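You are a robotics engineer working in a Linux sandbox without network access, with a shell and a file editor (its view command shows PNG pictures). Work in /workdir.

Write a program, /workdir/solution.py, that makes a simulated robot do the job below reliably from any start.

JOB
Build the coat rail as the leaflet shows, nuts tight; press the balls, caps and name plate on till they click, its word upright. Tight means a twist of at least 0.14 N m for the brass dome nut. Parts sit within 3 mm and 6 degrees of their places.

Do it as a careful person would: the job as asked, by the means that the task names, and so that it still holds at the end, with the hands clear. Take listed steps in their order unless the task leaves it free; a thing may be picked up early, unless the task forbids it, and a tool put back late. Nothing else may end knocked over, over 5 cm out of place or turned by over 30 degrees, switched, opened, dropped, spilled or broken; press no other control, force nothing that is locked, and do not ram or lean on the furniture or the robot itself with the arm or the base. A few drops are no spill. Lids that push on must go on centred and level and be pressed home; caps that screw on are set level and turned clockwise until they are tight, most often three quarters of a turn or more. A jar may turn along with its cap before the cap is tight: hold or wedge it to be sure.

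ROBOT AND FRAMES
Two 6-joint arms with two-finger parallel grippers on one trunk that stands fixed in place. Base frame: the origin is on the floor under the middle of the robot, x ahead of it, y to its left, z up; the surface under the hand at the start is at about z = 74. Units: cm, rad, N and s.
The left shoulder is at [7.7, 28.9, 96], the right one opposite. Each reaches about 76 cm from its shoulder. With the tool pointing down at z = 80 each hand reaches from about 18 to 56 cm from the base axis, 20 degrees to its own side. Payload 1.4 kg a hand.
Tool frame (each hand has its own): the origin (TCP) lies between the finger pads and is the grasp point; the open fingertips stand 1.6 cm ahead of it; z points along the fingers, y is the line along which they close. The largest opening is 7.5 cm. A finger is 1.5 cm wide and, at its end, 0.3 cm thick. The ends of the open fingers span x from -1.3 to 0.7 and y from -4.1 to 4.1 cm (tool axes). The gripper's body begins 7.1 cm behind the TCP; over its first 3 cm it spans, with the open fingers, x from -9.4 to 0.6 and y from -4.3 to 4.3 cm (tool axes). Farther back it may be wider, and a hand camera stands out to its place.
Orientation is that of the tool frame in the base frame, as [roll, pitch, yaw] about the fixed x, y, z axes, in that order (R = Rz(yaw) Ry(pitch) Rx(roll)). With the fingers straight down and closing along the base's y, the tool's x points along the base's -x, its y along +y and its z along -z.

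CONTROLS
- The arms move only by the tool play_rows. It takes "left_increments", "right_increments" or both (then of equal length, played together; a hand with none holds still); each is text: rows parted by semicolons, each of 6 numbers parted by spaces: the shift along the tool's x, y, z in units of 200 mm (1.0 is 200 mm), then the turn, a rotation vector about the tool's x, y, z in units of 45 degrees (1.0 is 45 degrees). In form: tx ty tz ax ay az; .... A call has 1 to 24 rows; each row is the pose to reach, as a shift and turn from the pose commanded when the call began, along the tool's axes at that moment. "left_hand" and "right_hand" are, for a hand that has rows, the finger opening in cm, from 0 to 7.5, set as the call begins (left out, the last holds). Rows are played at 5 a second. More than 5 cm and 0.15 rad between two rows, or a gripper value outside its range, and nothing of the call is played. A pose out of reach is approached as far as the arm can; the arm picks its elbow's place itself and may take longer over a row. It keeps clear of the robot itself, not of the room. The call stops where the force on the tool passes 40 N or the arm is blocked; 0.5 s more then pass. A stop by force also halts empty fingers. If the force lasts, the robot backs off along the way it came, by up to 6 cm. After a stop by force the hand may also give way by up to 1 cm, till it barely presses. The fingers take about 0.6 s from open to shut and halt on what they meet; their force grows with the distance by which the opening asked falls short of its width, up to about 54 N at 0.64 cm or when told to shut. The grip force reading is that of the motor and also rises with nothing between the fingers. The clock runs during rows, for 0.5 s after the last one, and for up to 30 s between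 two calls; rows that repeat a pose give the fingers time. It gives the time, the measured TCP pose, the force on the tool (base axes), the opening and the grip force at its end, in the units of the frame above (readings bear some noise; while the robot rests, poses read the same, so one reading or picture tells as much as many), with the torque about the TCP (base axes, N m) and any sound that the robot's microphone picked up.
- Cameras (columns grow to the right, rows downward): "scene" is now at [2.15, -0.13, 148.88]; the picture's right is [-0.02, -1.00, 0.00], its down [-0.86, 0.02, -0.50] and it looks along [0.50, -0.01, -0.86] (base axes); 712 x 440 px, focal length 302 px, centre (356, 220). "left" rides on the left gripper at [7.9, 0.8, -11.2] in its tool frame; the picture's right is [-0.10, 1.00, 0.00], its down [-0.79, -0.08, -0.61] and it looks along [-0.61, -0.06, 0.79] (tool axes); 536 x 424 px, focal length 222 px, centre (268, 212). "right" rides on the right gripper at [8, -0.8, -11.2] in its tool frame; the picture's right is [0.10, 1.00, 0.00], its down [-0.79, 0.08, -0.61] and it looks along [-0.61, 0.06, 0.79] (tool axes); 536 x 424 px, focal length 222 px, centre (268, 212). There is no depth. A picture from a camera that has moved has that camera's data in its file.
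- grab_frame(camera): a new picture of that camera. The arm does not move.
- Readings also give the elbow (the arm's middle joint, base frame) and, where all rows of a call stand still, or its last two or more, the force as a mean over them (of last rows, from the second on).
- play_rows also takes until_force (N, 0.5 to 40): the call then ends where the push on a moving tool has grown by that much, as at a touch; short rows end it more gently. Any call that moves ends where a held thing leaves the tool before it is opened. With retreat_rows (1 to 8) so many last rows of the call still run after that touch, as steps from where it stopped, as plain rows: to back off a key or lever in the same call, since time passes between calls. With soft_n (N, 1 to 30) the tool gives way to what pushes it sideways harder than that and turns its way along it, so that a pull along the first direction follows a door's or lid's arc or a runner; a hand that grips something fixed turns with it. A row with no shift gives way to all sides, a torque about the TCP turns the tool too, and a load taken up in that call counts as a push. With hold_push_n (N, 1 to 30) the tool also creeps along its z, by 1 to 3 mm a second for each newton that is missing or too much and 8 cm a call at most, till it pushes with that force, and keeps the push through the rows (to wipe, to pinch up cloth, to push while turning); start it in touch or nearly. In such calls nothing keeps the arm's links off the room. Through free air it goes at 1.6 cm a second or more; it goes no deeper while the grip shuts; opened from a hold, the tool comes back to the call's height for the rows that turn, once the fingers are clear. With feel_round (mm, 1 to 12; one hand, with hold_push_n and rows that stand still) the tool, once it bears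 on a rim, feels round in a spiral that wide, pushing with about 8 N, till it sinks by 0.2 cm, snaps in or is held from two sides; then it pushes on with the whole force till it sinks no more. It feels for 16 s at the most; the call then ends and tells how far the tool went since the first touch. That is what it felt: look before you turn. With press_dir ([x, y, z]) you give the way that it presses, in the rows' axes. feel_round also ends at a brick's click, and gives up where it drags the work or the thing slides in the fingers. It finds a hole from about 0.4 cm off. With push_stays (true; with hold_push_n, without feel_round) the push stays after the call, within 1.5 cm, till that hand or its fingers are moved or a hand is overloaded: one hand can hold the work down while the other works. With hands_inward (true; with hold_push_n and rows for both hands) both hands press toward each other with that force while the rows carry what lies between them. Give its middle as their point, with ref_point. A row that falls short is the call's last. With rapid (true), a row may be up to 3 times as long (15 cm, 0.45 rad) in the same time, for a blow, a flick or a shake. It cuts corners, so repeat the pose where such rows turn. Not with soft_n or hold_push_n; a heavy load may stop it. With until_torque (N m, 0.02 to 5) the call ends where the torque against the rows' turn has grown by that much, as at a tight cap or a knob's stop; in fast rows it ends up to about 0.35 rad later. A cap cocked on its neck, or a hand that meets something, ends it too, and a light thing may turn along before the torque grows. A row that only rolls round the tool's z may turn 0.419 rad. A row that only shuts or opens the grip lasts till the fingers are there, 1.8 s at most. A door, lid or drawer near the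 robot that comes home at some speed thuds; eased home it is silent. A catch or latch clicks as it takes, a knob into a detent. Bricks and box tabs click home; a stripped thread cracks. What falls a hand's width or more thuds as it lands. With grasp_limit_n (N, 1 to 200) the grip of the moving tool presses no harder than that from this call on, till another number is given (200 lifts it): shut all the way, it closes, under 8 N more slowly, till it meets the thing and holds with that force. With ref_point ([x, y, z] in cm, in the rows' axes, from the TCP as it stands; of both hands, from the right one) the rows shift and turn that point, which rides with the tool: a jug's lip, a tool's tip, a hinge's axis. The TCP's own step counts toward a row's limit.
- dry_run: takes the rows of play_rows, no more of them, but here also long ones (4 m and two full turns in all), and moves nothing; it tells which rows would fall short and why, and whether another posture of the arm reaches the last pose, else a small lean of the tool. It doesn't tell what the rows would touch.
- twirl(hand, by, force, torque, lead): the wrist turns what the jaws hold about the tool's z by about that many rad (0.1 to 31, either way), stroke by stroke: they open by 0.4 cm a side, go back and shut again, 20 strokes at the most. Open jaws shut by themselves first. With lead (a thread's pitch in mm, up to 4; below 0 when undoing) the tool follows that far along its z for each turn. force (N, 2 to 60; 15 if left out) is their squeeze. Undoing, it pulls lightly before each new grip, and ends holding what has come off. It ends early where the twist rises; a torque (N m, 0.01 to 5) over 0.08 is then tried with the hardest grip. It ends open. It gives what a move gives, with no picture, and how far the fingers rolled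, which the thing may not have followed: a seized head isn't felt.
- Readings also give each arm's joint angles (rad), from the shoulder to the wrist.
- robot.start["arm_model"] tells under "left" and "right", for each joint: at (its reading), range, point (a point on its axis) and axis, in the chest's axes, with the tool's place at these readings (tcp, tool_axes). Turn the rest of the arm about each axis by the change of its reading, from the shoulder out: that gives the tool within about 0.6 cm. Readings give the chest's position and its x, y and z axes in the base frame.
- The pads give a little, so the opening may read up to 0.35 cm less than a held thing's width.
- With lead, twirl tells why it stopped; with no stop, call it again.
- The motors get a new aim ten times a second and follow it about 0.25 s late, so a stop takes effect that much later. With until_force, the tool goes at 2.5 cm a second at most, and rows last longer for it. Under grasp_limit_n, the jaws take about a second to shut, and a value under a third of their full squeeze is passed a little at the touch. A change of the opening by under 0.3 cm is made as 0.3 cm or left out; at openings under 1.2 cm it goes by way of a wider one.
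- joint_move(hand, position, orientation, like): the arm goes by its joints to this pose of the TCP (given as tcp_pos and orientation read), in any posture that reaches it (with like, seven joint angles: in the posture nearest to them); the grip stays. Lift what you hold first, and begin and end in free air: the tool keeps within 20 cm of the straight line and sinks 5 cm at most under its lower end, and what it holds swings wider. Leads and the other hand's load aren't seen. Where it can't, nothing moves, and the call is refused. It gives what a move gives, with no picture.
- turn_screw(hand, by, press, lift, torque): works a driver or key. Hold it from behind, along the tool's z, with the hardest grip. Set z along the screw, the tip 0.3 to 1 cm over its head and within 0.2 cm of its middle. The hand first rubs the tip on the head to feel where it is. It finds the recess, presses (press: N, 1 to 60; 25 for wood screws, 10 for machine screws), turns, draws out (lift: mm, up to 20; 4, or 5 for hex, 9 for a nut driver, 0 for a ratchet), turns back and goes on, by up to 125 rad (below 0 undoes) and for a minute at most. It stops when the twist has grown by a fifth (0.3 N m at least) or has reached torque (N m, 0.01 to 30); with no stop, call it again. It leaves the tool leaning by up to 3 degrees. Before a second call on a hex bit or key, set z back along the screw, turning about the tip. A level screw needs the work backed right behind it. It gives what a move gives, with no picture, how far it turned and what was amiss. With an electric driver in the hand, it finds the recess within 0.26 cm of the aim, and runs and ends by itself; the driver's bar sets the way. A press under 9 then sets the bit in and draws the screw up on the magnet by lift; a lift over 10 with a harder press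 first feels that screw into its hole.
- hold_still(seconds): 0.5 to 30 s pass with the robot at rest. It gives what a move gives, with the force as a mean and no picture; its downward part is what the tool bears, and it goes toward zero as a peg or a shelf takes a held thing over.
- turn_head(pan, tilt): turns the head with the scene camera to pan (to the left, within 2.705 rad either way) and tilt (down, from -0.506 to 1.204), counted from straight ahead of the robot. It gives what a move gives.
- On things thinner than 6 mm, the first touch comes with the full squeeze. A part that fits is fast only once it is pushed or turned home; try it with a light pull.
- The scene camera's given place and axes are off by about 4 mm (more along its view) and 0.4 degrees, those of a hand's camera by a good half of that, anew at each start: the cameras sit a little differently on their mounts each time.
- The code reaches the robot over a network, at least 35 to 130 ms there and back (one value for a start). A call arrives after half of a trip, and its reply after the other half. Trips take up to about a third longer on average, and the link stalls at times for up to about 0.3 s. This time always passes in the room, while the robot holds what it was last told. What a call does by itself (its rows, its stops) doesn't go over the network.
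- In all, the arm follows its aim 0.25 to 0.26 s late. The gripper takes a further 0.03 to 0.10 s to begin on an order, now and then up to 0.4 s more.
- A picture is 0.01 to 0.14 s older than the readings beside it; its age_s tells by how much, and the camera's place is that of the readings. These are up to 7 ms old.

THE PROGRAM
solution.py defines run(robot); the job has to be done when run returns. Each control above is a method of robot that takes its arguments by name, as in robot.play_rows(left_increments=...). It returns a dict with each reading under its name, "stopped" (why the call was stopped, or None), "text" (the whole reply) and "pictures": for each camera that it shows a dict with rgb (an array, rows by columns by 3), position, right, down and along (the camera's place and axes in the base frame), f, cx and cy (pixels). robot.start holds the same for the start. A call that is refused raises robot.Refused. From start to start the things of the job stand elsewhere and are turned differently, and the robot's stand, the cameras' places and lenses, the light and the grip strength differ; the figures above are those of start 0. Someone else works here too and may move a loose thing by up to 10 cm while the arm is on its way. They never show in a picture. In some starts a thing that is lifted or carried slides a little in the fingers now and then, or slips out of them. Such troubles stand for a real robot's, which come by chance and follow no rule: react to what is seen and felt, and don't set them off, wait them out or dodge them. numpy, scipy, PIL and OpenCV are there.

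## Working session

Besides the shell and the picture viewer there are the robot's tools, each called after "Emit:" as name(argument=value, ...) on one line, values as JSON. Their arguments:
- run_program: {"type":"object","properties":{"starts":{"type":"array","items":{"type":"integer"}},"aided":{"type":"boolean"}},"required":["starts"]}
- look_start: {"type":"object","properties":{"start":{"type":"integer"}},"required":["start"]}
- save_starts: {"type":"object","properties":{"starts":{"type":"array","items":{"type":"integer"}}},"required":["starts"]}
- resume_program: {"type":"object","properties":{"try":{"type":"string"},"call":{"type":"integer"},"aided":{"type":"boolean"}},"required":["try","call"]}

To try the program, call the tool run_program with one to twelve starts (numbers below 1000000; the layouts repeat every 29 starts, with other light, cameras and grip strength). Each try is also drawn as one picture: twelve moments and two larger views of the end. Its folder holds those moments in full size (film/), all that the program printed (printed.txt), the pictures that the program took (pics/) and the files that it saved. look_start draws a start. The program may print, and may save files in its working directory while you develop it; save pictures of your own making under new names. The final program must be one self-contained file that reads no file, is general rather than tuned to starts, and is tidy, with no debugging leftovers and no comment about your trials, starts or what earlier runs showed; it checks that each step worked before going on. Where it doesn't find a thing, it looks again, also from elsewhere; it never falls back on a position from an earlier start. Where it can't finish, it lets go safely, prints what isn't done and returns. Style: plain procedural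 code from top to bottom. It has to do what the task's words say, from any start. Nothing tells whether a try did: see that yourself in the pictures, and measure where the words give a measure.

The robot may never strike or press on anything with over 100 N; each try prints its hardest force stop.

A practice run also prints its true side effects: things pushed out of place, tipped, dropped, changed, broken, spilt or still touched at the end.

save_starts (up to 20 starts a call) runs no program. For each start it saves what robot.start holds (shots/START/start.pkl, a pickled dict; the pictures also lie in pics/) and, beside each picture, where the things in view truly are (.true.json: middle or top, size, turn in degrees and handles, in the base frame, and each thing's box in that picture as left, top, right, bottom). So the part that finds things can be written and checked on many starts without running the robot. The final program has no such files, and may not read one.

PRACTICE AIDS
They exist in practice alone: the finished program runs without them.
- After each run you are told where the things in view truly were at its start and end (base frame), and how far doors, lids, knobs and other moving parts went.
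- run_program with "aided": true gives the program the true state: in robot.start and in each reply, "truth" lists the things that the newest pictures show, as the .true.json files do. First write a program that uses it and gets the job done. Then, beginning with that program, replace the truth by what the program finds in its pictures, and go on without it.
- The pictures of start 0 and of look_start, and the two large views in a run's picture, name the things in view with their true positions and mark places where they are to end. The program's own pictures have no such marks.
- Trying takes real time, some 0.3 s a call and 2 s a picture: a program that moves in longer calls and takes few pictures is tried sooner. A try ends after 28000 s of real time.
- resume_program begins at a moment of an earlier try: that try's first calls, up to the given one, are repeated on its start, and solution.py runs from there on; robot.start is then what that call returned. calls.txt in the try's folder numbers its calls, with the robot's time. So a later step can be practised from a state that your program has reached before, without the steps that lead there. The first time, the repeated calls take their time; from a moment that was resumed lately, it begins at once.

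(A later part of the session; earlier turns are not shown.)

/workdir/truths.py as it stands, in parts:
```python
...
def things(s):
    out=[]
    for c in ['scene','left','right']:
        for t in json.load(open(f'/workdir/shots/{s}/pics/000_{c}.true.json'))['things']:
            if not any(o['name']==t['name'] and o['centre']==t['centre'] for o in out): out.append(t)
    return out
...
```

```bash
cd /workdir/dev; cat m6_scene.py m7_space.py d_head.py y1.py
```

```text
# ---------------------------------------------------- the table's fixtures

def box_kernel(half, yaw, step, rim=1.0):
    """Weights that give the mean over a turned rectangle, less that over a rim round it."""
    n = int((np.hypot(*half) + 1.5 * rim) / step)
    out = (np.abs(np.moveaxis(np.mgrid[-n:n + 1, -n:n + 1], 0, -1) * step @ rot(2, yaw)[:2, :2]) - half).max(-1)
    inside = ramp(out, step / 2, -step / 2)
    around = ramp(out, rim + step / 2, rim - step / 2) - inside
    return (inside / inside.sum() - 0.6 * around / around.sum()).astype(np.float32)


def find_rectangle(image, grid, half, yaws):
    """The pose of the rectangle that an image on a level grid shows best."""
    best = (0.4, None)
    for yaw in np.radians(yaws):
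        scores = cv2.filter2D(image.astype(np.float32), -1, box_kernel(half, yaw, grid[1, 0, 0] - grid[0, 0, 0]))
        if scores.max() > best[0]:
            best = scores.max(), pose(grid.reshape(-1, 3)[scores.argmax()], rot(2, yaw))
    if best[1] is None:
        raise Trouble("the rail, the rack or the peg board is not to be seen")
    return best[1]


def within(points, frame, half):
    """Whether points lie over a rectangle."""
    return (np.abs(apply(inverse(frame), points)[..., :2]) < half).all(-1)


def on_table(points, margin=0.0):
    return within(points, W.table, np.subtract(TOP, margin))


def find_table(view):
    """The table top's frame, from its front and right edges."""
    table = likeness("table", view.colours)

    def border(grid):
        share = sample(table, project(view, grid)).mean(1)
        rise = share[5:] - share[:-5]
        return rise.max(), grid[rise.argmax() + 2].mean(0)

    yaws = rot(2, np.radians(np.arange(-12, 12.1, 0.5)))
    fronts = [border(level_grid(pose([26, 10, TABLE], axes), 14, 55, 0.4)) for axes in yaws]
    best = np.argmax([rise for rise, _ in fronts])
    front = pose(fronts[best][1], yaws[best])
    corner = border(level_grid(front @ pose([58, -72, 0], rot(2, np.pi / 2)), 22, 20, 0.4))[1]
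    return front @ pose([TOP[0], apply(inverse(front), corner)[1] + TOP[1], 0])


def find_leaflet(view):
    """The frame of the leaflet's lower edge."""
    paper = cv2.blur(likeness("name", view.colours) * np.minimum(view.colours[..., 1], 2), (3, 3))
    places = level_grid(shifted(W.rail @ pose([24, 0, 0]), (TABLE - RAIL_TOP) * UP), 14, 20, 1.0).reshape(-1, 3)
    share = np.linspace(0.03, 0.97, 25)[:, None, None]
    border = (SHEET * share + np.roll(SHEET, 1, 0) * (1 - share)).reshape(-1, 3) - SHEET.mean(0)
    best = (-1, None)
    for axes in rot(2, np.radians(np.arange(-35, 36, 2))):
        inner, outer = (sample(paper, project(view, places[:, None] + (border * k + SHEET.mean(0)) @ axes.T))
                        for k in (0.955, 1.045))
        scores = (inner - outer).mean(1)
        if scores.max() > best[0]:
            best = scores.max(), pose(places[scores.argmax()], axes)
    return fit([view], [("name", [SHEET])], best[1], [1, 1, 0.1, 0.003, 0.02, 0.05], slack=0)[0]


def read_leaflet(view):
    """The plates' colours in the order in which step 2 sets them on the rail, from the left."""
    across, up = np.meshgrid(np.linspace(0.35, 0.65, 90), np.linspace(0.67, 0.79, 30))
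    points = SHEET[0] + across[..., None] * (SHEET[1] - SHEET[0]) + up[..., None] * (SHEET[3] - SHEET[0])
    colours = sample(view.colours, project(view, apply(W.leaflet, points)))
    place = {}
    for colour in PLATES:
        like = cv2.GaussianBlur(likeness(colour, colours) * np.ptp(colours, axis=2), (0, 0), 2)
        if like.max() < 0.1:
            raise Trouble("the leaflet cannot be read")
        place[colour] = like.max(0).argmax()
    return sorted(place, key=place.get)


def find_fixtures(view):
    W.table = find_table(view)
    grid = level_grid(pose([50, 15, 75.2]), 38, 70, 0.4)
    colours = sample(view.colours, project(view, grid))
    wood = likeness("wood", colours) * on_table(grid, 1)
    W.rail = find_rectangle(wood, grid, JIG, np.arange(-20, 21, 1.5))
    wood *= ~within(grid, W.rail, np.add(JIG, 0.6))
    W.board = find_rectangle(wood, grid, BOARD, np.arange(-90, 90, 3))
    plates = np.max([likeness(colour, colours) for colour in PLATES], 0)
    wood = np.maximum(wood, plates) * ~within(grid, W.board, np.add(BOARD, 0.6)) * (grid[..., 0] < W.rail[0, 3])
    W.rack = find_rectangle(wood * on_table(grid, 1), grid, RACK, np.arange(-30, 31, 1.5))
    for name, half, top, low in (("rail", JIG, RAIL_TOP, 74.6), ("board", BOARD, 74.9, 74.9), ("rack", RACK, 74.6, 74.6)):
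        t = shifted(getattr(W, name), (top - 75.2) * UP)
        model = [("wood", [slab(*half, TABLE - top, low - top)])]
        setattr(W, name, fit([view], model, t, [0.5, 0.5, 1e-3, 1e-4, 1e-4, 0.03], (3, 2), slack=0)[0])
    W.leaflet = find_leaflet(view)


def bare_height(view, points):
    """The height of the table, rail or peg board about these points, if the head sees nothing else there."""
    heights = np.full(len(points), np.nan)
    for material, top, where in (("table", TABLE, on_table(points, 1)), ("wood", 74.9, within(points, W.board, (10, 7.5))),
                                 ("wood", RAIL_TOP, within(points, W.rail, (4.2, 20.3)))):
        bare = cv2.erode((likeness(material, cv2.blur(view.colours, (3, 3))) > 0.5).astype(np.uint8), np.ones((7, 7)))
        heights[where & (sample(bare, project(view, points), cv2.INTER_NEAREST) > 0)] = top
    return heights


# ------------------------------------------------------------- loose parts

def material(part):
    return part.colour or part.kind


def floor_under(kind, point):
    """The height of what a part at this place most likely rests on."""
    for frame, half, top in ((W.rail, (5, 21), RAIL_TOP), (W.rail, JIG, 74.6),
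                             (W.board, BOARD, 75.7 if kind == "cap" else 74.9),
                             (W.rack, RACK, 75.5 if kind == "plate" else 74.6)):
        if within(point, frame, half):
            return top
    return TABLE


def resting(kind, axes, place):
    """The pose of a part that is turned so, with its middle over a place and its lowest point at that height."""
    lowest = (np.concatenate(SHAPES[kind]) @ axes[..., 2, :, None]).min((-2, -1))
    return pose(place - axes @ MIDDLE[kind] * [1, 1, 0] - lowest[..., None] * UP, axes)


def match(view, like, kind, t, span):
    """The pose, shifted across the view by up to span, whose outline best parts a material from the rest."""
    middle = apply(t, MIDDLE[kind])
    scale = view.f / max((middle - view.pose[:3, 3]) @ view.pose[:3, 2], 1)
    _, pixels, normals = contour(view, SHAPES[kind], t, max(0.35 * scale, 1.5))
    if len(pixels) < 8:
        return 0, t
    step = max(0.12 if span < 1.5 else 0.25, 0.6 / scale)
    places = level_grid(pose(middle), span, span, step).reshape(-1, 3)
    pixels = pixels + (project(view, places) - project(view, middle))[:, None]
    depth = max(0.25 * scale, 1.1) * normals
    scores = (sample(like, pixels - depth) - 0.8 * sample(like, pixels + depth)).mean(1)
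    return scores.max(), shifted(t, places[scores.argmax()] - middle)


def search(view, like, kind, pixel, span):
    """The score and pose of the resting part that best suits a picture near a pixel."""
    best = (0, None)
    floor = floor_under(kind, at_height(view, pixel, TABLE + 1.5))
    yaws = np.radians([0] if kind in ROUND else np.arange(0, 360 if kind == "hook" else 180, 12))
    for rest in RESTS[kind][:3 if kind == "hook" else 1]:
        if best[0] < 0.7:
            rise = apply(resting(kind, rest, np.zeros(3)), MIDDLE[kind])[2]
            place = at_height(view, pixel, floor + rise) - rise * UP
            for yaw in yaws:
                score, t = match(view, like, kind, resting(kind, rot(2, yaw) @ rest, place), span)
                best = (score, t) if score > best[0] else best
    return best


def likeness_map(view, name):
    """Where a picture shows a material, leaving out the leaflet and what is off the table, far off or fitted."""
    like = likeness(name, view.colours)
    if name in ("ball", "name"):
        shade = cv2.blur(cv2.erode(view.colours[..., 1], np.ones((3, 3))), (31, 31))
        like *= ramp(view.colours[..., 1] / (shade + 1e-3), 1.05, 1.25)
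    if name == "name":
        size = int(0.9 * view.f / (view.pose[2, 3] - TABLE)) | 1
        like = cv2.morphologyEx(like, cv2.MORPH_CLOSE, cv2.getStructuringElement(cv2.MORPH_ELLIPSE, (size, size)))
    ground = at_height(view, np.dstack(np.indices(like.shape)[::-1]), TABLE)
    like *= view.free * on_table(ground, 0.7) * (1 - paint(view, [SHEET], W.leaflet, 2))
    like *= np.hypot(ground[..., 0] - 6, np.abs(ground[..., 1]) - 30) < 88
    for part in W.fitted:
        if material(part) == name or (name, material(part)) in (("nut", "yellow"), ("cap", "red"), ("ball", "name")):
            like *= 1 - paint(view, SHAPES[part.kind], part.pose, 2)
    return like.astype(np.float32)


def find_all(view, kind, colour, taken):
    """The parts of a kind that a picture shows, the surest first; taken masks what other parts explain."""
    like = likeness_map(view, colour or kind) * (1 - taken)
    scale = view.f / (view.pose[2, 3] - TABLE) * 0.8
    seeds, parts = cv2.GaussianBlur(like, (0, 0), scale * (0.5 if kind in ROUND else 1.1)), []
    for _ in range(14):
        pixel = np.array(np.unravel_index(seeds.argmax(), seeds.shape)[::-1])
        if seeds.max() < (0.2 if kind == "hook" else 0.35):
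            break
        score, t = search(view, like, kind, pixel, 1.0 if kind in ROUND else 3.0)
        cv2.circle(seeds, pixel, int(scale * (1.3 if kind in ROUND else 2.5)), 0, -1)
        if score > 0.35:
            parts.append(SimpleNamespace(kind=kind, colour=colour, pose=t, score=score))
            free = 1 - paint(view, SHAPES[kind], t)
            like, seeds = like * free, seeds * cv2.erode(free, np.ones((3, 3)))
    return sorted(parts, key=lambda part: -part.score)


COUNTS = {"plate": 1, "name": 1, "hook": 4, "ball": 4, "nut": 4, "cap": 2}


def find_parts(view):
    """The loose parts that a picture shows."""
    parts, taken = [], np.zeros(view.free.shape, np.uint8)
    for kind, count in COUNTS.items():
        for colour in PLATES if kind == "plate" else [None]:
            missing = count - sum(material(part) == (colour or kind) for part in W.fitted)
            found = find_all(view, kind, colour, taken)[:missing] if missing else []
            parts += found
            for part in found:
                if material(part) in ("yellow", "name"):
                    taken |= paint(view, SHAPES[kind], part.pose, 1)
    return parts


# ------------------------------------------------- keeping clear of things

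def boxes_of(shape, t, rounded=0.0):
    """Boxes round a shape's pieces: frame, half sizes and the radius of the edges."""
    halves = [np.ptp(piece, axis=0) / 2 for piece in shape]
    return [(t @ pose(piece.min(0) + half), half, rounded * half.min()) for piece, half in zip(shape, halves)]


def part_boxes(parts, *but):
    return [box for part in parts if not any(part is other for other in but)
            for box in boxes_of(SHAPES[part.kind], part.pose, 0.8)]


def fixed_boxes():
    boxes = [box for name, shape in FIXTURES.items() for box in boxes_of(shape, getattr(W, name))]
    boxes += boxes_of([slab(1.5, 21.5, 0, 30.5, at=(0.7, 0, 0))], W.leaflet @ pose(axes=rot(1, np.pi / 6)))
    return boxes + boxes_of([PLATFORM], np.eye(4)) + part_boxes(W.fitted)


def obstacles(*but):
    return fixed_boxes() + part_boxes(W.parts, *but)


def hand_balls(opening):
    """Spheres (x, y, z, radius) that fill the fingers, the gripper's body, the wrist and the camera."""
    balls = []
    for z in (1.5, 1.1, 0.6, 0, -0.8, -1.7, -2.8, -4, -5.3):
        least, thick = (np.interp(-z, -FINGER[:, 0], FINGER[:, k]) for k in (1, 2))
        n = int((FINGER_EDGE - least - thick) / max(thick, 0.6)) + 2
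        balls += [(x, side * (opening + thick) / 2, z, thick / 2) for side in (1, -1)
                  for x in np.linspace(least + thick / 2, FINGER_EDGE - thick / 2, n)]
    balls += [(x, y, -7.6, 1.6) for x in (-7.9, -5.5, -3.1, -0.8) for y in (-2.9, -1, 1, 2.9)]
    balls += [(-4.4, 0, z, 3.6) for z in (-11, -15, -19, -23)] + [(x, 0, -11.7, 1.1) for x in (0, 2, 4, 6)]
    return np.array(balls + [(8.4, 0, -11.6, 2.0)])


def part_balls(kind, t):
    """Spheres along a part's surface."""
    points = np.concatenate(SHAPES[kind])
    points = points[np.unique(np.round(points / 0.8), axis=0, return_index=True)[1]]
    if kind in ("plate", "name"):
        points = np.concatenate([MIDDLE[kind] + (points - MIDDLE[kind]) * [a, b, 1] for a in (1, 0.4) for b in (1, 0.4)])
    return np.c_[apply(t, points), np.zeros(len(points))]


def clearance(t, balls, boxes, most=2.0):
    """How far spheres that ride on poses stay from the boxes, up to a most."""
    points = apply(t, balls[:, :3]).reshape(-1, 3)
    radii = np.tile(balls[:, 3], len(points) // len(balls))
    least = np.full(len(points), most)
    order = np.argsort(points[:, 2] - radii)
    points, radii = points[order], radii[order]
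    low, high = points.min(0) - radii.max(), points.max(0) + radii.max()
    for frame, half, radius in boxes:
        middle, reach = frame[:3, 3], np.abs(frame[:3, :3]) @ half + most
        if (middle + reach > low).all() and (middle - reach < high).all():
            n = np.searchsorted(points[:, 2] - radii, middle[2] + reach[2])
            near = np.flatnonzero((np.abs(points[:n, 0] - middle[0]) < reach[0] + radii[:n])
                                  & (np.abs(points[:n, 1] - middle[1]) < reach[1] + radii[:n]))
            out = np.abs((points[near] - middle) @ frame[:3, :3]) - half + radius
            far = np.linalg.norm(np.maximum(out, 0), axis=1) + np.minimum(out.max(1), 0) - radius - radii[near]
            least[order[near]] = np.minimum(least[order[near]], far)
    return least.reshape(t.shape[:-2] + (-1,)).min(-1)


def carried_balls(hand, opening=None):
    """The spheres of a hand and of what it holds."""
    balls = hand_balls(gap(hand) if opening is None else opening)
    if W.held and W.held.hand == hand:
        balls = np.r_[balls, part_balls(W.held.kind, W.held.in_hand)]
    return balls


# --------------------------------------------------------------- travelling

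def in_reach(hand, t, room=0.05):
    return joint_room(motors_for(hand, t)) > room


def joint_path(hand, corners, step, spin):
    """True poses along straight ways in the joints, spaced evenly in time."""
    fine = np.concatenate([np.linspace(a, b, 30, endpoint=False) for a, b in zip(corners, corners[1:])] + [corners[-1:]])
    shifts, turns = steps_between(true_pose(hand, fine))
    time = np.r_[0, np.cumsum(np.maximum(shifts / step, turns / spin) + 1e-9)]
    at = np.linspace(0, time[-1], int(time[-1]) + 2)[1:]
    return true_pose(hand, np.stack([np.interp(at, time, joint) for joint in fine.T], 1))


def raised(hand, t, by):
    """Joint angles with the tool that much higher, and drawn in or out as far as the reach requires."""
    outward = unit((t[:3, 3] - arm_base(hand)) * [1, 1, 0])
    q = motors_for(hand, shifted(t, by * UP + np.outer([0, -0.25, 0.25, -0.5, 0.5, -1, 1, -1.5], by * outward)))
    return q[np.argmax(joint_room(q) > 0)] if (joint_room(q) > 0).any() else motors_for(hand, t)


def route(hand, target, balls, boxes):
    """The joint corners of the lowest way that keeps clear of the boxes, and by how much it does."""
    start, best = aimed(hand), (-np.inf, None)
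    ends = np.minimum(clearance(np.array([start, target]), balls, boxes) - 0.25, 1.3)
    heights = np.array([start[2, 3], target[2, 3]])
    for level in [0, *(heights.min() + np.array([1.5, 3, 5, 7, 9, 12, 16, 20, 25]))]:
        rises = np.maximum(level - heights, 0)
        corners = np.array([motors_for(hand, start), raised(hand, start, rises[0]),
                            raised(hand, target, rises[1]), motors_for(hand, target)])
        path = joint_path(hand, corners, 0.8, 0.06)
        away = [np.linalg.norm(path[:, :3, 3] - end[:3, 3], axis=1) for end in (start, target)]
        needed = np.minimum(np.minimum(ends[0] + 0.1 * away[0], ends[1] + 0.1 * away[1]), 1.3)
        spare = (clearance(path, balls, boxes) - needed).min()
        if spare > best[0] + 0.05:
            best = spare, corners
        if spare > 0:
            break
    return best[1], best[0]


def travel(hand, target, opening=None):
    """Takes a hand to a pose over and round whatever is in the way."""
    if not in_reach(hand, target, 0):
        raise Trouble("a place is out of reach")
    if W.working != hand:
        park()
        W.working = hand
    corners, spare = route(hand, target, carried_balls(hand, opening), obstacles())
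    if spare < -1.2:
        raise Trouble("there is no clear way")
    path = joint_path(hand, corners, 3.0 if W.held else 4.5, 0.14)
    if not play(hand, np.r_[path, path[-1:]], opening):
        raise Trouble("the arm was stopped on its way")


def park():
    if W.working:
        travel(W.working, parking(W.working))
    W.working = None


def viewpoints(hand, point, count, opening=None, facing=None):
    """Tool poses from which a hand's camera has close, free and well spread views of a point."""
    outward = np.arctan2(*(point - arm_base(hand))[1::-1])
    yaw, pitch, back = np.meshgrid(np.linspace(-1.5, 1.5, 11), np.linspace(-0.5, 1.1, 9), [6, 8, 11, 14, 18], indexing="ij")
    t = pose(point, pointing(outward + yaw.ravel(), pitch.ravel())) @ pose(np.outer(back, [-0.35, 0, -1]))
    t = t[in_reach(hand, t)]
    boxes = obstacles()
    t = t[clearance(t, carried_balls(hand, opening), boxes) > 1.5] if len(t) else t
    if not len(t):
        raise Trouble("a place cannot be looked at")
    eyes = (t @ mount(hand))[:, :3, 3] - point
    sights = pose(point + unit(eyes)[:, None] * np.arange(2, 12, 0.7)[:, None])
    hidden = clearance(sights, np.zeros((1, 4)), boxes).min(1) < 0.4
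    cost = np.linalg.norm(eyes, axis=1) / 8 + 3 * hidden + 6 * ramp(unit(eyes)[:, 2], 0.5, 0.1)
    q, last, chosen = motors_for(hand, t), motors(hand), []
    for _ in range(count):
        apart = np.arccos(np.clip(unit(eyes) @ unit(eyes[chosen]).T, -1, 1)).min(1, initial=0.9)
        chosen.append(np.argmin(cost + 0.3 * np.abs(q - last).max(1) - 4 * apart))
        last = q[chosen[-1]]
    return t[chosen]


def look_round(hand, point, count, opening=None):
    views = []
    for t in viewpoints(hand, point, count, opening):
        travel(hand, t, opening)
        views.append(prepare(grab(hand)))
    return views


def look_from_head():
    park()
    return prepare(grab("scene"))


def calibration_tour(hand, rng):
    """Poses of all kinds from which a hand's camera sees the fixtures."""
    spots = [apply(W.rail, [-2, y * SIDE[hand], 0]) for y in (15, 5, -5)]
    spots += [W.rack[:3, 3], apply(W.rack, [0, 9, 0])] if hand == "left" else [W.board[:3, 3]] * 2
    boxes, poses, n = obstacles(), [], 500
    for k, roll in enumerate(np.linspace(-1.7, 1.7, 16)):
        spot = spots[3 * k % 5]
        outward = np.arctan2(*(spot - arm_base(hand))[1::-1])
        axes = pointing(outward, rng.uniform(-0.3, 0.8, n), rng.uniform(-0.35, 0.35, n)) @ rot(2, roll)
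        camera = pose(axes=axes) @ MOUNT[hand]
        ray = unit(camera[:, :3, 2] - 0.5 * camera[:, :3, 1])
        t = pose(spot + rng.normal(size=(n, 3)) * [2, 2, 0] - ray * rng.uniform(19, 28, (n, 1)) - camera[:, :3, 3], axes)
        t = t[in_reach(hand, t, 0.1) & (t[:, 2, 3] > 84) & (ray[:, 2] < -0.7)][:40]
        poses += list(t[clearance(t, hand_balls(7.5) + [0, 0, 0, 2.5], boxes) > 1.9][:1]) if len(t) else []
    return poses


def calibrate():
    """Finds the fixtures and the parts, and the errors of the arms and the head."""
    for hand in SIDE:
        play(hand, joint_path(hand, np.array([motors(hand), motors_for(hand, parking(hand))]), 4.5, 0.14))
    W.reply = W.robot.turn_head(pan=0.25, tilt=1.0)
    W.reply = W.robot.hold_still(seconds=0.5)
    views = [look_from_head()]
    find_fixtures(views[0])
    W.parts = find_parts(views[0])
    rng = np.random.default_rng(0)
    for _ in range(3):
        for hand in SIDE:
            for t in calibration_tour(hand, rng):
                travel(hand, t)
                views.append(grab(hand))
        if adjust_bundle(views):
            find_fixtures(views[0])
            W.parts = find_parts(views[0])
            return
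    raise Trouble("the arms could not be calibrated")


import pickle, time, os, sys, traceback
np.set_printoptions(precision=3, suppress=True, linewidth=200)
D = SimpleNamespace(calls=0, log=None, views=[], t0=time.time())


def note(*a):
    if D.log is None:
        D.log = open("log.txt", "a") if "/runs/" in os.getcwd() else sys.stdout
    clock = W.reply["clock"] if hasattr(W, "reply") else 0
    print("[%d %.0f]" % (D.calls, clock), *[("%.3f" % x if isinstance(x, float) else x) for x in a], file=D.log, flush=True)


class _Proxy:
    def __init__(self, robot):
        self._r, self.start, self.Refused = robot, robot.start, robot.Refused

    def __getattr__(self, name):
        f = getattr(self._r, name)

        def call(**k):
            r = f(**k)
            D.calls += 1
            ex = [l for l in r["text"].split("\n") if not l.startswith(("clock", "left_", "right_", "chest", "head pan", "left joints allow", "right joints allow", "taken", "hardest press", "stops so far"))]
            if ex and name != "grab_frame":
                note("   >>", name, {a: b for a, b in k.items() if "increments" not in a}, ex)
            if r.get("truth"):
                D.truth = r["truth"]
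            return r
        return call


_grab = grab


def grab(camera):
    v = _grab(camera)
    v.n = len(D.views)
    v.tag = getattr(D, "tag", "")
    v.truth = getattr(D, "truth", None)
    D.views.append({k: x for k, x in vars(v).items() if k != "rgb"})
    v.errors = D.views[-1]["errors"] = dict(W.errors)
    return v


def checkpoint(name):
    os.makedirs("ck", exist_ok=True)
    state = {k: x for k, x in vars(W).items() if k not in ("robot", "reply")}
    state["reply"] = {k: x for k, x in W.reply.items() if k != "pictures"}
    pickle.dump(state, open("ck/%d.pkl" % D.calls, "wb"))
    note("CHECKPOINT", name, "call", D.calls, "cpu %.0f real %.0f" % (time.process_time(), time.time() - D.t0))


def restore(robot, run, call):
    near = max(c for c in (int(f[:-4]) for f in os.listdir("/workdir/runs/%s/ck" % run)) if c <= call)
    vars(W).update(pickle.load(open("/workdir/runs/%s/ck/%d.pkl" % (run, near), "rb")))
    W.robot = robot
    if "left_tcp_pos" in robot.start:
        was, W.reply = W.reply, robot.start
        for hand in SIDE:
            if near != call or np.abs(np.subtract(was[hand + "_tcp_pos"], W.reply[hand + "_tcp_pos"])).max() > 0.4:
                W.aim[hand] = read_pose(hand)
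    D.calls = call


def harness(robot, main):
    try:
        main(_Proxy(robot))
    except Exception:
        note(traceback.format_exc())
        print("CRASH", traceback.format_exc()[-300:])
    finally:
        pickle.dump(D.views, open("views.pkl", "wb"))
        note("END cpu %.0f real %.0f" % (time.process_time(), time.time() - D.t0))


def load_views(run, which=None):
    import glob
    meta = pickle.load(open("/workdir/runs/%s/views.pkl" % run, "rb"))
    files = [f for f in sorted(glob.glob("/workdir/runs/%s/pics/*.png" % run), key=lambda f: int(os.path.basename(f).split("_")[0])) if not os.path.basename(f).startswith("000")]
    files = files[len(files) - len(meta):]
    out = []
    for i, (m, f) in enumerate(zip(meta, files)):
        if which is None or i in which:
            v = SimpleNamespace(**m)
            v.rgb, v.file = cv2.imread(f)[:, :, ::-1].copy(), f
            out.append(v)
    return out


def load_state(run, call=None):
    calls = sorted(int(f[:-4]) for f in os.listdir("/workdir/runs/%s/ck" % run))
    vars(W).update(pickle.load(open("/workdir/runs/%s/ck/%d.pkl" % (run, calls[0] if call is None else calls[call] if call < 0 else call), "rb")))

def main(robot):
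    begin(robot)
    calibrate()
    note("table", W.table[:3, 3], yaw_of(W.table), "rail", W.rail[:3, 3], yaw_of(W.rail))
    note("parts", [(material(p), p.pose[:2, 3].round(0).tolist(), round(float(p.score), 2)) for p in W.parts])
    park()
    checkpoint("calibrated")
    side = lambda p: min(SIDE, key=lambda h: np.linalg.norm(p.pose[:3, 3] - arm_base(h)))
    for hand in SIDE:
        for p in sorted(W.parts, key=lambda p: p.pose[1, 3]):
            if side(p) == hand and p.colour in (None, "yellow"):
                D.tag = "part%d" % [q is p for q in W.parts].index(True)
                try:
                    look_round(hand, apply(p.pose, MIDDLE[p.kind]), 3, 4.0)
                except Trouble as e:
                    note("TROUBLE", e, p.kind, p.pose[:3, 3])
        for k, y in enumerate((14.5, 6.5, 0, -6.5, -14.5)):
            if y * SIDE[hand] >= 0:
                D.tag = "rail%d%s" % (k, hand)
                look_round(hand, apply(W.rail, [1, y, 0.5]), 2, 4.0)
    park()

def run(robot):
    harness(robot, main)
```

```bash
cd /workdir/dev; cat x0.py dv.py shp.py sv.py build.sh; cat ../truths.py; cat ../tile.py
```

```text
def go(hand, t, opening=None):
    q = motors_for(hand, t)
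    if joint_room(q) < 0.02:
        note("unreachable", hand, q); return False
    path = swing(hand, motors(hand), q)
    play(hand, np.r_[path, path[-1:]], opening)
    return True

def snap(hand, tag=""):
    D.tag = tag
    return prepare(grab(hand))

def st(hand, tag=""):
    note(tag, "tool", tool(hand)[:3, 3], "aim", aimed(hand)[:3, 3], "F", force(hand), "T", np.array(W.reply[hand + "_torque"]), "gap", gap(hand), "grip", W.reply[hand + "_grasp_force"])

def tr(name):
    for t in D.truth or []:
        if name in t["name"]:
            note("   truth", t["name"], t["centre"], t["yaw"], t["tilt"], t["foot_top_z"])

def rail_models():
    return [("steel", [STUD + [STUD_X, y, 0] for y in STATIONS] + [PIN + [PIN_X, y, 0] for y in STATIONS] + [SCREW + [0, y, 0] for y in SCREWS])]

def look_pose(point, yaw, pitch, dist=5.0):
    return pose(point, pointing(yaw, pitch)) @ pose([-1.5, 0, -dist])

def xpick(h, kind, P, yaw, pitch, low, opening=4.0, looks=((-0.5, 0.1), (0, 0))):
    """low: height of the lowest finger corner over the part's underside"""
    vs = []
    for dy, dp in looks:
        go(h, look_pose(apply(P, [0, 0, 1]), yaw + dy, pitch + dp, 7), opening)
        vs.append(snap(h, kind))
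    P, q = fit(vs, [(kind, SHAPES[kind])], P, [0.6, 0.6, 0.05, 0.002, 0.002, 0.15 if kind == "name" else 1e-4], (12, 6, 3, 2.5))
    note(kind, P[:3, 3], turn_of(P[:3, :3]), q)
    def G(P):
        return pose(apply(P, [0, 0, low + 1.6 * np.cos(pitch) + 0.7 * np.sin(pitch)]) - rot(2, yaw) @ [1.0 * np.sin(pitch), 0, 0], pointing(yaw, pitch))
    play(h, line(aimed(h), shifted(G(P), [0, 0, 1.5]), 1.5))
    v = snap(h, kind)
    P, q = fit([v], [(kind, SHAPES[kind])], P, [0.2, 0.2, 0.02, 0.002, 0.002, 0.03], (4, 2.5), slack=0)
    note(kind, P[:3, 3], turn_of(P[:3, :3]), q)
    play(h, line(aimed(h), G(P), 0.7))
    settle(h, G(P), tries=3)
    st(h, "settled")
    play(h, [aimed(h)] * 3, 0, free=False)
    st(h, "shut")
    held = inverse(tool(h)) @ P
    play(h, line(aimed(h), shifted(G(P), [0, 0, 8]), 2.5))
    v = snap(h, "up")
    t, q = fit([v], [(kind, SHAPES[kind])], v.tool @ held, [0.15, 0.1, 0.03, 0.005, 0.005, 0.02], (6, 3, 2.5), slack=0)
    W.held = inverse(v.tool) @ t
    note("held", held[:3, 3], W.held[:3, 3], turn_of(inverse(held)[:3, :3] @ W.held[:3, :3]), q)
    return yaw_of(P) - yaw

def xput(h, P, opening=4.0):
    goal = P @ inverse(W.held)
    go(h, shifted(goal, [0, 0, 6]))
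    play(h, line(aimed(h), shifted(goal, [0, 0, 0.05]), 1.0))
    play(h, [aimed(h)] * 2, opening)
    play(h, line(aimed(h), shifted(goal, [0, 0, 8]), 2.5))

def about(t, centre, angle):
    return pose(centre, rot(2, angle)) @ shifted(t, -centre)

def swing(hand, q0, q1, step=4.0):
    """True poses along a straight way in the joints, no lower than its ends."""
    fine = true_pose(hand, np.linspace(q0, q1, 40))
    shift, spin = steps_between(fine)
    n = int(39 * max(shift.max() / step, spin.max() / 0.135)) + 1
    path = true_pose(hand, np.linspace(q0, q1, n + 1))
    path[:, 2, 3] = np.maximum(path[:, 2, 3], min(path[0, 2, 3], path[-1, 2, 3]))
    return path[1:]


from lib import *
def rect(v,T,ax,ay,rx,ry,sc=30,gam=.6,off=(0,0,0),grid=1):
    """picture redrawn on a plane of frame T; ax -> columns, ay -> rows (vectors in T)"""
    a,b=np.meshgrid(np.arange(rx[0],rx[1],1/sc),np.arange(ry[0],ry[1],1/sc))
    P=apply(T,(a[...,None]*np.array(ax,float)+b[...,None]*np.array(ay,float)+off).reshape(-1,3)).reshape(a.shape+(3,))
    im=(255*(sample(v.rgb,project(v,P),cv2.INTER_CUBIC)/255.)**gam).astype('u1').copy()
    o=im.copy()
    if grid:
      for x in np.arange(np.ceil(rx[0]),rx[1],grid):
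        c=int(round((x-rx[0])*sc)); cv2.line(o,(c,0),(c,im.shape[0]),(255,0,0) if x==0 else (0,255,255),1)
        cv2.putText(im,'%g'%x,(c+1,10),0,.33,(255,0,0),1)
      for y in np.arange(np.ceil(ry[0]),ry[1],grid):
        c=int(round((y-ry[0])*sc)); cv2.line(o,(0,c),(im.shape[1],c),(255,0,0) if y==0 else (0,255,255),1)
        cv2.putText(im,'%g'%y,(1,c-1),0,.33,(255,0,0),1)
    return cv2.addWeighted(im,.75,o,.25,0)
def save(name,ims,cols):
    H=max(i.shape[0] for i in ims); Wd=max(i.shape[1] for i in ims); rows=(len(ims)+cols-1)//cols
    M=np.zeros((rows*H,cols*Wd,3),'u1')
    for k,i in enumerate(ims): M[k//cols*H:k//cols*H+i.shape[0],k%cols*Wd:k%cols*Wd+i.shape[1]]=i if i.ndim==3 else i[...,None]
    cv2.imwrite('/workdir/v/%s.png'%name,M[:,:,::-1])
def sview(pic):
    v=SimpleNamespace(camera='scene',rgb=pic['rgb'],f=pic['f'],centre=np.array([pic['cx'],pic['cy']])-.5)
    v.given=v.pose=pose(pic['position'],Rotation.from_matrix(np.c_[pic['right'],pic['down'],pic['along']]).as_matrix()); return v
from importlib.machinery import SourceFileLoader
things=SourceFileLoader('t','/workdir/truths.py').load_module().things
def old_views(run):
    out=[]
    for e in pickle.load(open('/workdir/runs/%s/log.pkl'%run,'rb')):
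        v=sview(e['pic']); v.camera=e['cam']; v.tag=e.get('tag')
        if v.camera!='scene':
            W.reply=e['read']; v.q=motors(v.camera); v.gap=gap(v.camera); v.tool=true_pose(v.camera,v.q); v.pose=v.tool@mount(v.camera)
        out.append(v)
    return out
def crop(v,c,half=2.2,n=200,gam=.8,grid=0):
    d=unit(np.array(c)-v.pose[:3,3]); r=unit(np.cross(d,UP)); dn=np.cross(d,r)
    return rect(v,pose(c,np.c_[r,dn,d]),[1,0,0],[0,1,0],(-half,half),(-half,half),sc=n/2/half,gam=gam,grid=grid)
COL=dict(plate=(255,255,255),hook=(255,0,255),nut=(255,0,0),ball=(0,0,255),cap=(0,255,0),name=(255,128,0))
def draw(v,parts,sc=3,box=None,fix=True):
    im=cv2.resize(v.rgb,None,fx=sc,fy=sc,interpolation=cv2.INTER_CUBIC); allp=[]
    L=[(SHAPES[p.kind],p.pose,COL[p.kind],'%.2f'%getattr(p,'score',0)) for p in parts]
    if fix: L+=[([slab(*JIG,-2.4,-1.8)],W.rail,(0,255,255),''),([slab(*RACK,-.6,0)],W.rack,(0,255,255),''),([slab(*BOARD,-.9,0)],W.board,(0,255,255),''),([SHEET],W.leaflet,(0,255,255),'')]
    for sh,t,c,txt in L:
        px=contour(v,sh,t,1)[1]
        for p in px: cv2.circle(im,tuple(np.round((p+.5)*sc-.5).astype(int)),0,c,1)
        if len(px):
            cv2.putText(im,txt,tuple((px.max(0)*sc).astype(int)),0,.35,c,1); allp.append(px)
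    allp=np.concatenate(allp); lo=np.maximum(allp.min(0)-12,0)*sc; hi=(allp.max(0)+12)*sc
    return im[int(lo[1]):int(hi[1]),int(lo[0]):int(hi[0])]
from dv import *
def fit_any(views, material, build, x, sig, reach=(8,4,2.5,2.5), show=None, c=None, half=3):
    nx=len(x); x=np.r_[x,[getattr(v,'az',0) for v in views]]; x0=x.copy(); x0[nx:]=0; sig=np.r_[sig,[.002]*len(views)]; I=np.eye(4); b0=build; build=lambda x:b0(x[:nx])
    for r in reach:
        base=build(x); cols=[build(x+1e-3*e) for e in np.eye(len(x))[:nx]]
        shape=[np.concatenate([p]+[(cc[i]-p)/1e-3 for cc in cols],1) for i,p in enumerate(base)]
        Js,Ss=[],[]
        for iv,v in enumerate(views):
            v.az=x[nx+iv]; v.tool=true_pose(v.camera,v.q+[v.az,0,0,0,0,0]); v.pose=v.tool@mount(v.camera)
            P,px,n=contour(v,shape,I,1.5); k=sample(v.free,px,0)>0 if len(px) else []
            if not np.any(k): continue
            P,px,n=P[k],px[k],n[k]
            D3=P[:,3:].reshape(len(P),-1,3)
            D3=np.concatenate([D3,-np.cross(UP,P[:,:3]-arm_base(v.camera))[:,None]*np.eye(len(views))[iv][:,None]],1)
            Js.append(((project(v,P[:,None,:3]+1e-3*D3)-px[:,None])*n[:,None]).sum(-1)/1e-3)
            off,S=edge_scores(v,material,px,n,r); Ss.append(S)
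        J,S=np.concatenate(Js),np.concatenate(Ss); d=np.zeros(len(x))
        for s in np.geomspace(r/2,max(r/6,.7),12):
            w=S*np.exp(-.5*((off-(J@d)[:,None])/s)**2); tot=w.sum(1); m=(w@off)/(tot+1e-6); cw=tot/(2.5*s)/.5**2
            d=np.linalg.solve((J.T*cw)@J+np.diag(sig**-2),(J.T*cw)@m+(x0-x)/sig**2)
        x=x+d
    q=np.mean([np.interp(a,off,s) for a,s in zip(J@d,S)])
    return x[:nx],q
def overlay(v,shape,t,c,half,n=230):
    im=crop(v,c,half,n,.7); P,px,nn=contour(v,shape,t,1.5)
    d=unit(np.array(c)-v.pose[:3,3]); r=unit(np.cross(d,UP)); dn=np.cross(d,r); ray=rays(v,px)
    Q=v.pose[:3,3]+ray*(((c-v.pose[:3,3])@d)/(ray@d))[:,None]-c
    for a,b in zip((Q@r+half)*n/2/half,(Q@dn+half)*n/2/half): cv2.circle(im,(int(round(a)),int(round(b))),0,(0,255,255),2 if n>250 else 1)
    return im
if __name__=='__main__':
    W.errors=pickle.load(open('big0.pkl','rb'))[0]
    V=load_views('010_start0'); ims=[]
    for v in V: v.tool=true_pose(v.camera,v.q); v.pose=v.tool@mount(v.camera); prepare(v)
    def go(tag,mat,build,x,sig,half,zc=0,first=3):
        vs=[v for v in V if v.tag==tag]; s0=np.array(sig,float); s0[first:]=1e-3
        x,q=fit_any(vs,mat,build,x,s0,(16,10,6,4))
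        x,q=fit_any(vs,mat,build,x,sig,(4,3,2.5,2.5,2.5)); print(tag,x.round(2),round(q,2))
        row=[overlay(v,build(x),np.eye(4),x[:3]+[0,0,zc],half) for v in vs][:6]; ims.extend(row+[row[0]*0]*(6-len(row))); return x
    go('ball','ball',lambda x:[lathe([(x[3],-1),(x[4],-.75),(x[5],x[6]),(x[5],x[7]),(x[8],.7),(x[9],1)],x[:3])],[40.8,-37.3,75,.6,.9,1.1,-.4,.4,.9,.4],[1]*3+[.2]*7,1.6)
    go('nut','nut',lambda x:[lathe([(x[3],0),(x[3],x[4]),(x[5],1.4),(x[6],1.7)],x[:3])],[37.5,-23.3,74,1.08,1.0,.85,.4],[1]*3+[.2]*4,1.6,.85)
    go('cap','cap',lambda x:[lathe([(x[3],0),(x[3],x[4]),(x[5],x[6])],x[:3])],[56.8,-35.8,75.4,1.05,.85,.75,1.15],[1]*3+[.2]*4,1.6,.6)
    go('name','name',lambda x:[slab(x[4],x[5],-x[6],0)@rot(2,x[3]).T+x[:3]],[39.2,-4.7,75,0,2.7,1.3,1],[1]*3+[.3]+[.2,.2,.001],3.5,-.4,4)
    save('o',ims,6)
    T=pose([37.7,47.3,74],rot(2,np.radians(-8)))
    save('o2',[rect(v,T,[0,1,0],[0,0,-1],(-5.5,5.5),(-8,2),sc=60,gam=.5) for v in V if v.tag=='hook'][:2],2)
"""sv.py run tagfilter scale cols [crop x0,y0,x1,y1] : montage of a run's pictures"""
from dv import *
run=sys.argv[1]; sel=sys.argv[2].split(','); sc=float(sys.argv[3]); cols=int(sys.argv[4])
box=[int(a) for a in sys.argv[5].split(',')] if len(sys.argv)>5 else None
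ims=[]
for v in load_views(run):
    if sel==['all'] or v.tag in sel or str(v.n) in sel:
        im=v.rgb if box is None else v.rgb[box[1]:box[3],box[0]:box[2]]
        im=cv2.resize((255*(im/255.)**.75).astype('u1'),None,fx=sc,fy=sc,interpolation=cv2.INTER_CUBIC if sc>1 else cv2.INTER_AREA)
        cv2.putText(im,'%d %s'%(v.n,v.tag),(3,14),0,.5,(255,255,0),1); ims.append(im)
save('a',ims,cols)
#!/bin/bash
# build.sh main.py : dev build with harness
cd /workdir/dev; cat m[0-9]*.py d_head.py $1 > /workdir/solution.py; cat m[0-9]*.py d_head.py > lib.py
import json
def things(s):
    out=[]
    for c in ['scene','left','right']:
        for t in json.load(open(f'/workdir/shots/{s}/pics/000_{c}.true.json'))['things']:
            if not any(o['name']==t['name'] and o['centre']==t['centre'] for o in out): out.append(t)
    return out
if __name__=='__main__':
    names=set()
    for s in list(range(32))+[58]:
        T=things(s)
        print('==',s)
        for n in sorted(set(t['name'] for t in T)):
            names.add(n)
            if 'plate' in n and 'back' in n and 'red' not in n: continue
            print('  ',n[-5:],' '.join(f"({t['centre'][0]:.0f},{t['centre'][1]:.0f},{t['centre'][2]:.1f}"+(f" y{t['yaw']:.0f}" if 'hook' in n or 'plate' in n else '')+(f" T{t['tilt']}" if t['tilt'] else '')+")" for t in T if t['name']==n))
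    print(names)
import sys, cv2, numpy as np
# usage: tile.py out scale cols files...
out=sys.argv[1]; sc=float(sys.argv[2]); cols=int(sys.argv[3]); ims=[]
for f in sys.argv[4:]:
    crop=None; rot=False
    if f.endswith('@r'): f=f[:-2]; rot=True
    if ':' in f: f,c=f.split(':'); crop=[int(x) for x in c.split(',')]
    im=cv2.imread(f)
    if crop: im=im[crop[1]:crop[3],crop[0]:crop[2]]
    if rot: im=im[::-1,::-1]
    im=cv2.resize(im,None,fx=sc,fy=sc,interpolation=cv2.INTER_CUBIC if sc>1 else cv2.INTER_AREA)
    cv2.putText(im,f.split('/')[-1][:-4],(4,14),0,.5,(0,255,255),1)
    ims.append(im)
H=max(i.shape[0] for i in ims); W=max(i.shape[1] for i in ims)
rows=(len(ims)+cols-1)//cols
M=np.zeros((rows*H,cols*W,3),np.uint8)
for k,i in enumerate(ims): M[k//cols*H:k//cols*H+i.shape[0],k%cols*W:k%cols*W+i.shape[1]]=i
cv2.imwrite(out,M)
```

View /workdir/start0/pics/000_scene.png

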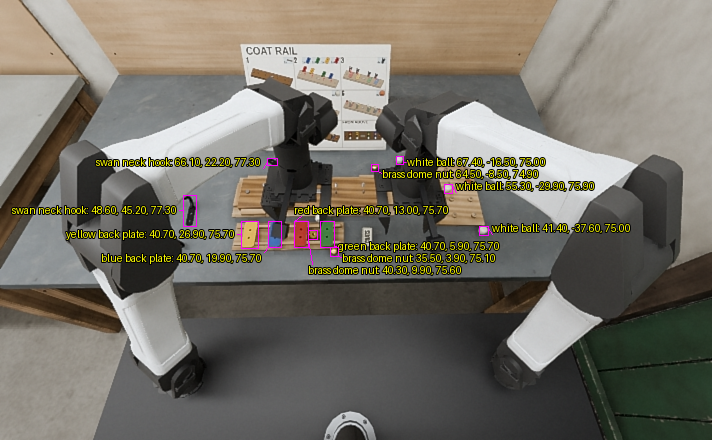

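```bash
cd /workdir; python3 - <<'E'
from truths import things
T=things(0)
print(T[0])
for s in range(29):
    T=things(s)
    f=lambda key:' '.join(f"({t['centre'][0]:.0f},{t['centre'][1]:.0f}"+(f",z{t['centre'][2]:.0f}" if t['centre'][2]>75.3 and 'hook' not in key and 'cap' not in key and 'red' not in key else '')+(f",y{t['yaw']:.0f}" if 'hook' in key or 'name' in key else '')+(f",T{t['tilt']}" if t['tilt'] else '')+")" for t in T if key in t['name'])
    print(s,'P',f('red'),'H',f('hook'),'N',f('nut'),'B',f('ball'),'C',f('cap'),'NM',f('name'))
E
```

```text
{'name': 'red back plate', 'centre': [40.7, 13.0, 75.7], 'size': [3.4, 7.8, 0.4], 'yaw': -90.0, 'tilt': 0, 'foot_top_z': [75.5, 75.9], 'box': [294, 221, 308, 247]}
0 P (41,13) H (49,45,y95) (66,22,y-37) (48,52,y115) (38,47,y-8) N (36,4,T20) (38,-24) (64,-8) (40,10,z76,T147) B (55,-30,z76) (41,-38) (46,8,T90) (67,-16) C  NM 
1 P (37,14) H (34,42,y47) (39,63,y2) (37,51,y-136) (57,52,y-177) N (46,12) (30,-9) (40,-5) (43,7) B (52,-29) (57,-5) (41,-27) (70,-11) C  NM 
2 P (28,27) H (64,69,y-170) (44,61,y-21) (29,49,y-85) (55,67,y-78) N (34,-11) (26,1) (53,-6,z76) B (27,-4) (31,5,T145) (45,-7,z76,T100) (21,-3) C (50,-13) NM 
3 P (34,26) H (35,58,y-82) (32,50,y-58) (59,58,y3) N (36,-23) (45,-2,z76) (31,5) (31,0) B (27,-5) (51,-22) (59,25) (59,10) C (47,-14) NM 
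4 P (38,29) H (36,55,y-6) (51,59,y-28) (58,71,y165) (44,73,y-71) N (31,24) (35,11) (43,-18) (64,9) B (66,4) (44,13) (65,-16) (51,-21) C  NM 
5 P (29,16) H (48,46,y71) (55,23,y40) (60,45,y-93) (31,43,y10) N (27,-28) (20,-11) (39,-16,z76,T30) (28,0,T180) B (19,6) (26,-21) (32,-10) (28,-10) C  NM 
6 P (30,30) H (38,63,y147) (29,59,y-93) (30,53,y83) (62,76,y-113) N (30,-1) (53,-17) (29,18,T20) (32,3) B (31,-16) (62,-14,T41) (40,28) (63,-6) C  NM 
7 P (28,18) H (25,44,y-77) (69,56,y-119) N (58,5) (44,-23) (54,-16,z76) (29,15,z75) B (38,-25) (30,-6) (40,-8,z76,T145) (58,-2) C (46,-15) (51,-4) NM 
8 P (32,29) H (31,56,y-29) (41,65,y-124) (56,61,y60) N (52,-5,z76) (48,-18) (65,8,T180) (28,-2) B (40,-20) (62,-2) (26,4) (40,22) C (48,-12) NM 
9 P (48,10) H (58,38,y-90) (80,41,y12) (74,42,y16) (62,49,y71) N (42,-16) (66,-29,z76) (75,-32) (41,0) B (44,-7) (47,-4) (53,-10) (51,-26,z76) C  NM 
10 P (43,16) H (80,47,y-48) (39,45,y123) (55,57,y38) (42,54,y105) N (54,-22,z76) (70,-22) (45,-10) (42,-33) B (40,3,T90) (61,-30,z76) (48,5,T157) (45,9,z77) C  NM 
11 P (33,15) H (56,53,y-99) (46,64,y33) (35,62,y90) (43,50,y15) N (48,-7) (64,-7) (31,-3,z76) (35,-22,T180) B (59,-0) (26,0) (33,-11) (30,2,T90) C  NM 
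12 P (32,27) H (34,65,y29) (54,60,y94) (31,77,y96) (45,68,y10) N (50,5) (51,-19) (29,-15) (31,-5) B (61,-12,z76) (42,-3,z76) (58,24) (40,25) C  NM 
13 P (31,21) H (39,45,y164) (30,69,y-46) (70,53,y-84) (48,56,y19) N (36,13,T20) (26,-5) (36,4) (47,-4,T34) B (36,-31) (34,-0) (30,2) (35,-16,z76) C  NM 
14 P (34,16) H (41,44,y131) (54,46,y-160) (63,32,y-162) (49,62,y-151) N (41,-8,T90) (25,-1) (55,-10) (59,11) B (34,-26) (31,-12) (31,-8,T90) (25,-14) C  NM 
15 P (25,24) H (57,49,y93) (29,50,y70) (39,53,y72) (63,54,y98) N (54,11) (57,-17) (38,-19,z76) (25,23,z77) B (31,1) (40,-27) (57,-2) (39,-6,T145) C  NM 
16 P (31,21) H (43,59,y155) (59,57,y110) (34,67,y132) (30,55,y-162) N (30,15,z77) (27,-2) (61,-13) (36,-19,z76) B (58,5) (50,-2) (33,4) (35,-24) C  NM 
17 P (35,12) H (32,41,y-13) (40,43,y176) (45,51,y99) N (31,-7) (44,-19,z76) (53,-10) (24,3) B (26,-10) (31,-17) (43,-10) (36,2,z77,T7) C (51,-25) NM 
18 P (29,24) H (54,56,y103) (29,47,y-99) N (57,2) (37,-4,z76) (47,-23) (21,13,T90) B (51,-18,z76) (41,-24) (40,-15,z76) (48,0) C (44,-16) (50,-5) NM 
19 P (33,18) H (42,49,y101) (68,40,y6) (30,46,y98) N (28,-15) (39,15,T19) (54,-26,z76) (62,3) B (26,0) (58,-24,z76) (35,-3) (37,5) C (50,-29) NM 
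20 P (48,15) H (68,43,y-66) (53,47,y-81) (52,41,y-89) (45,52,y-8) N (48,-3) (47,-31) (43,-8) (51,-34) B (70,-34) (57,-11) (75,-16) (51,-30) C  NM 
21 P (35,22) H (50,72,y70) (76,42,y-77) (42,58,y175) (62,64,y1) N (41,13) (49,-1,T138) (36,-19) (45,28) B (61,-23) (67,0) (56,-8,z76,T90) (36,0) C  NM 
22 P (30,16) H (58,38,y-115) (43,45,y-47) (31,40,y-135) (56,51,y-73) N (31,-31) (42,-15) (47,-29,z76,T29) (63,-16) B (71,-28,T180) (37,-6) (48,-15) (58,-12) C  NM 
23 P (33,25) H (46,55,y-159) (57,62,y72) (32,51,y-142) (59,42,y-30) N (34,-3,T180) (36,14,z76,T6) (47,-11,z76) (49,-24) B (27,-14) (37,2) (61,1) (63,-4) C  NM 
24 P (27,25) H (54,36,y176) (24,54,y-174) (47,53,y-99) (44,63,y-75) N (28,-4) (21,7) (27,-20) (25,23,z77,T20) B (58,-15) (47,-29) (30,23,z77) (55,-9) C  NM 
25 P (37,29) H (74,54,y-44) (44,55,y62) (61,47,y-87) N (40,28,z77) (44,-30,T180) (56,-31) (68,-14) B (57,-5) (32,9) (34,-15) (46,-5) C (52,-24) NM 
26 P (30,13) H (37,45,y-124) (57,21,y-15) (56,37,y-52) (56,47,y124) N (48,-32,z76) (33,-8) (41,-26,z76,T25) (43,-15) B (57,1) (56,-30) (28,-17) (27,-3) C  NM 
27 P (39,1) H (36,37,y-159) (70,32,y148) (59,57,y-129) (54,46,y29) N (48,-38) (59,-30,z76,T28) (40,-35,T31) (32,3) B (51,-15) (56,-25,z76) (62,-7) C (54,-31) NM 
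28 P (25,6) H (53,55,y7) (25,32,y-119) (35,42,y27) (42,53,y134) N (35,10) (38,-18,z76) (54,-15) (60,-18) B (30,-16) (54,-21) (24,-12,T90) (35,-38) C  NM 
```

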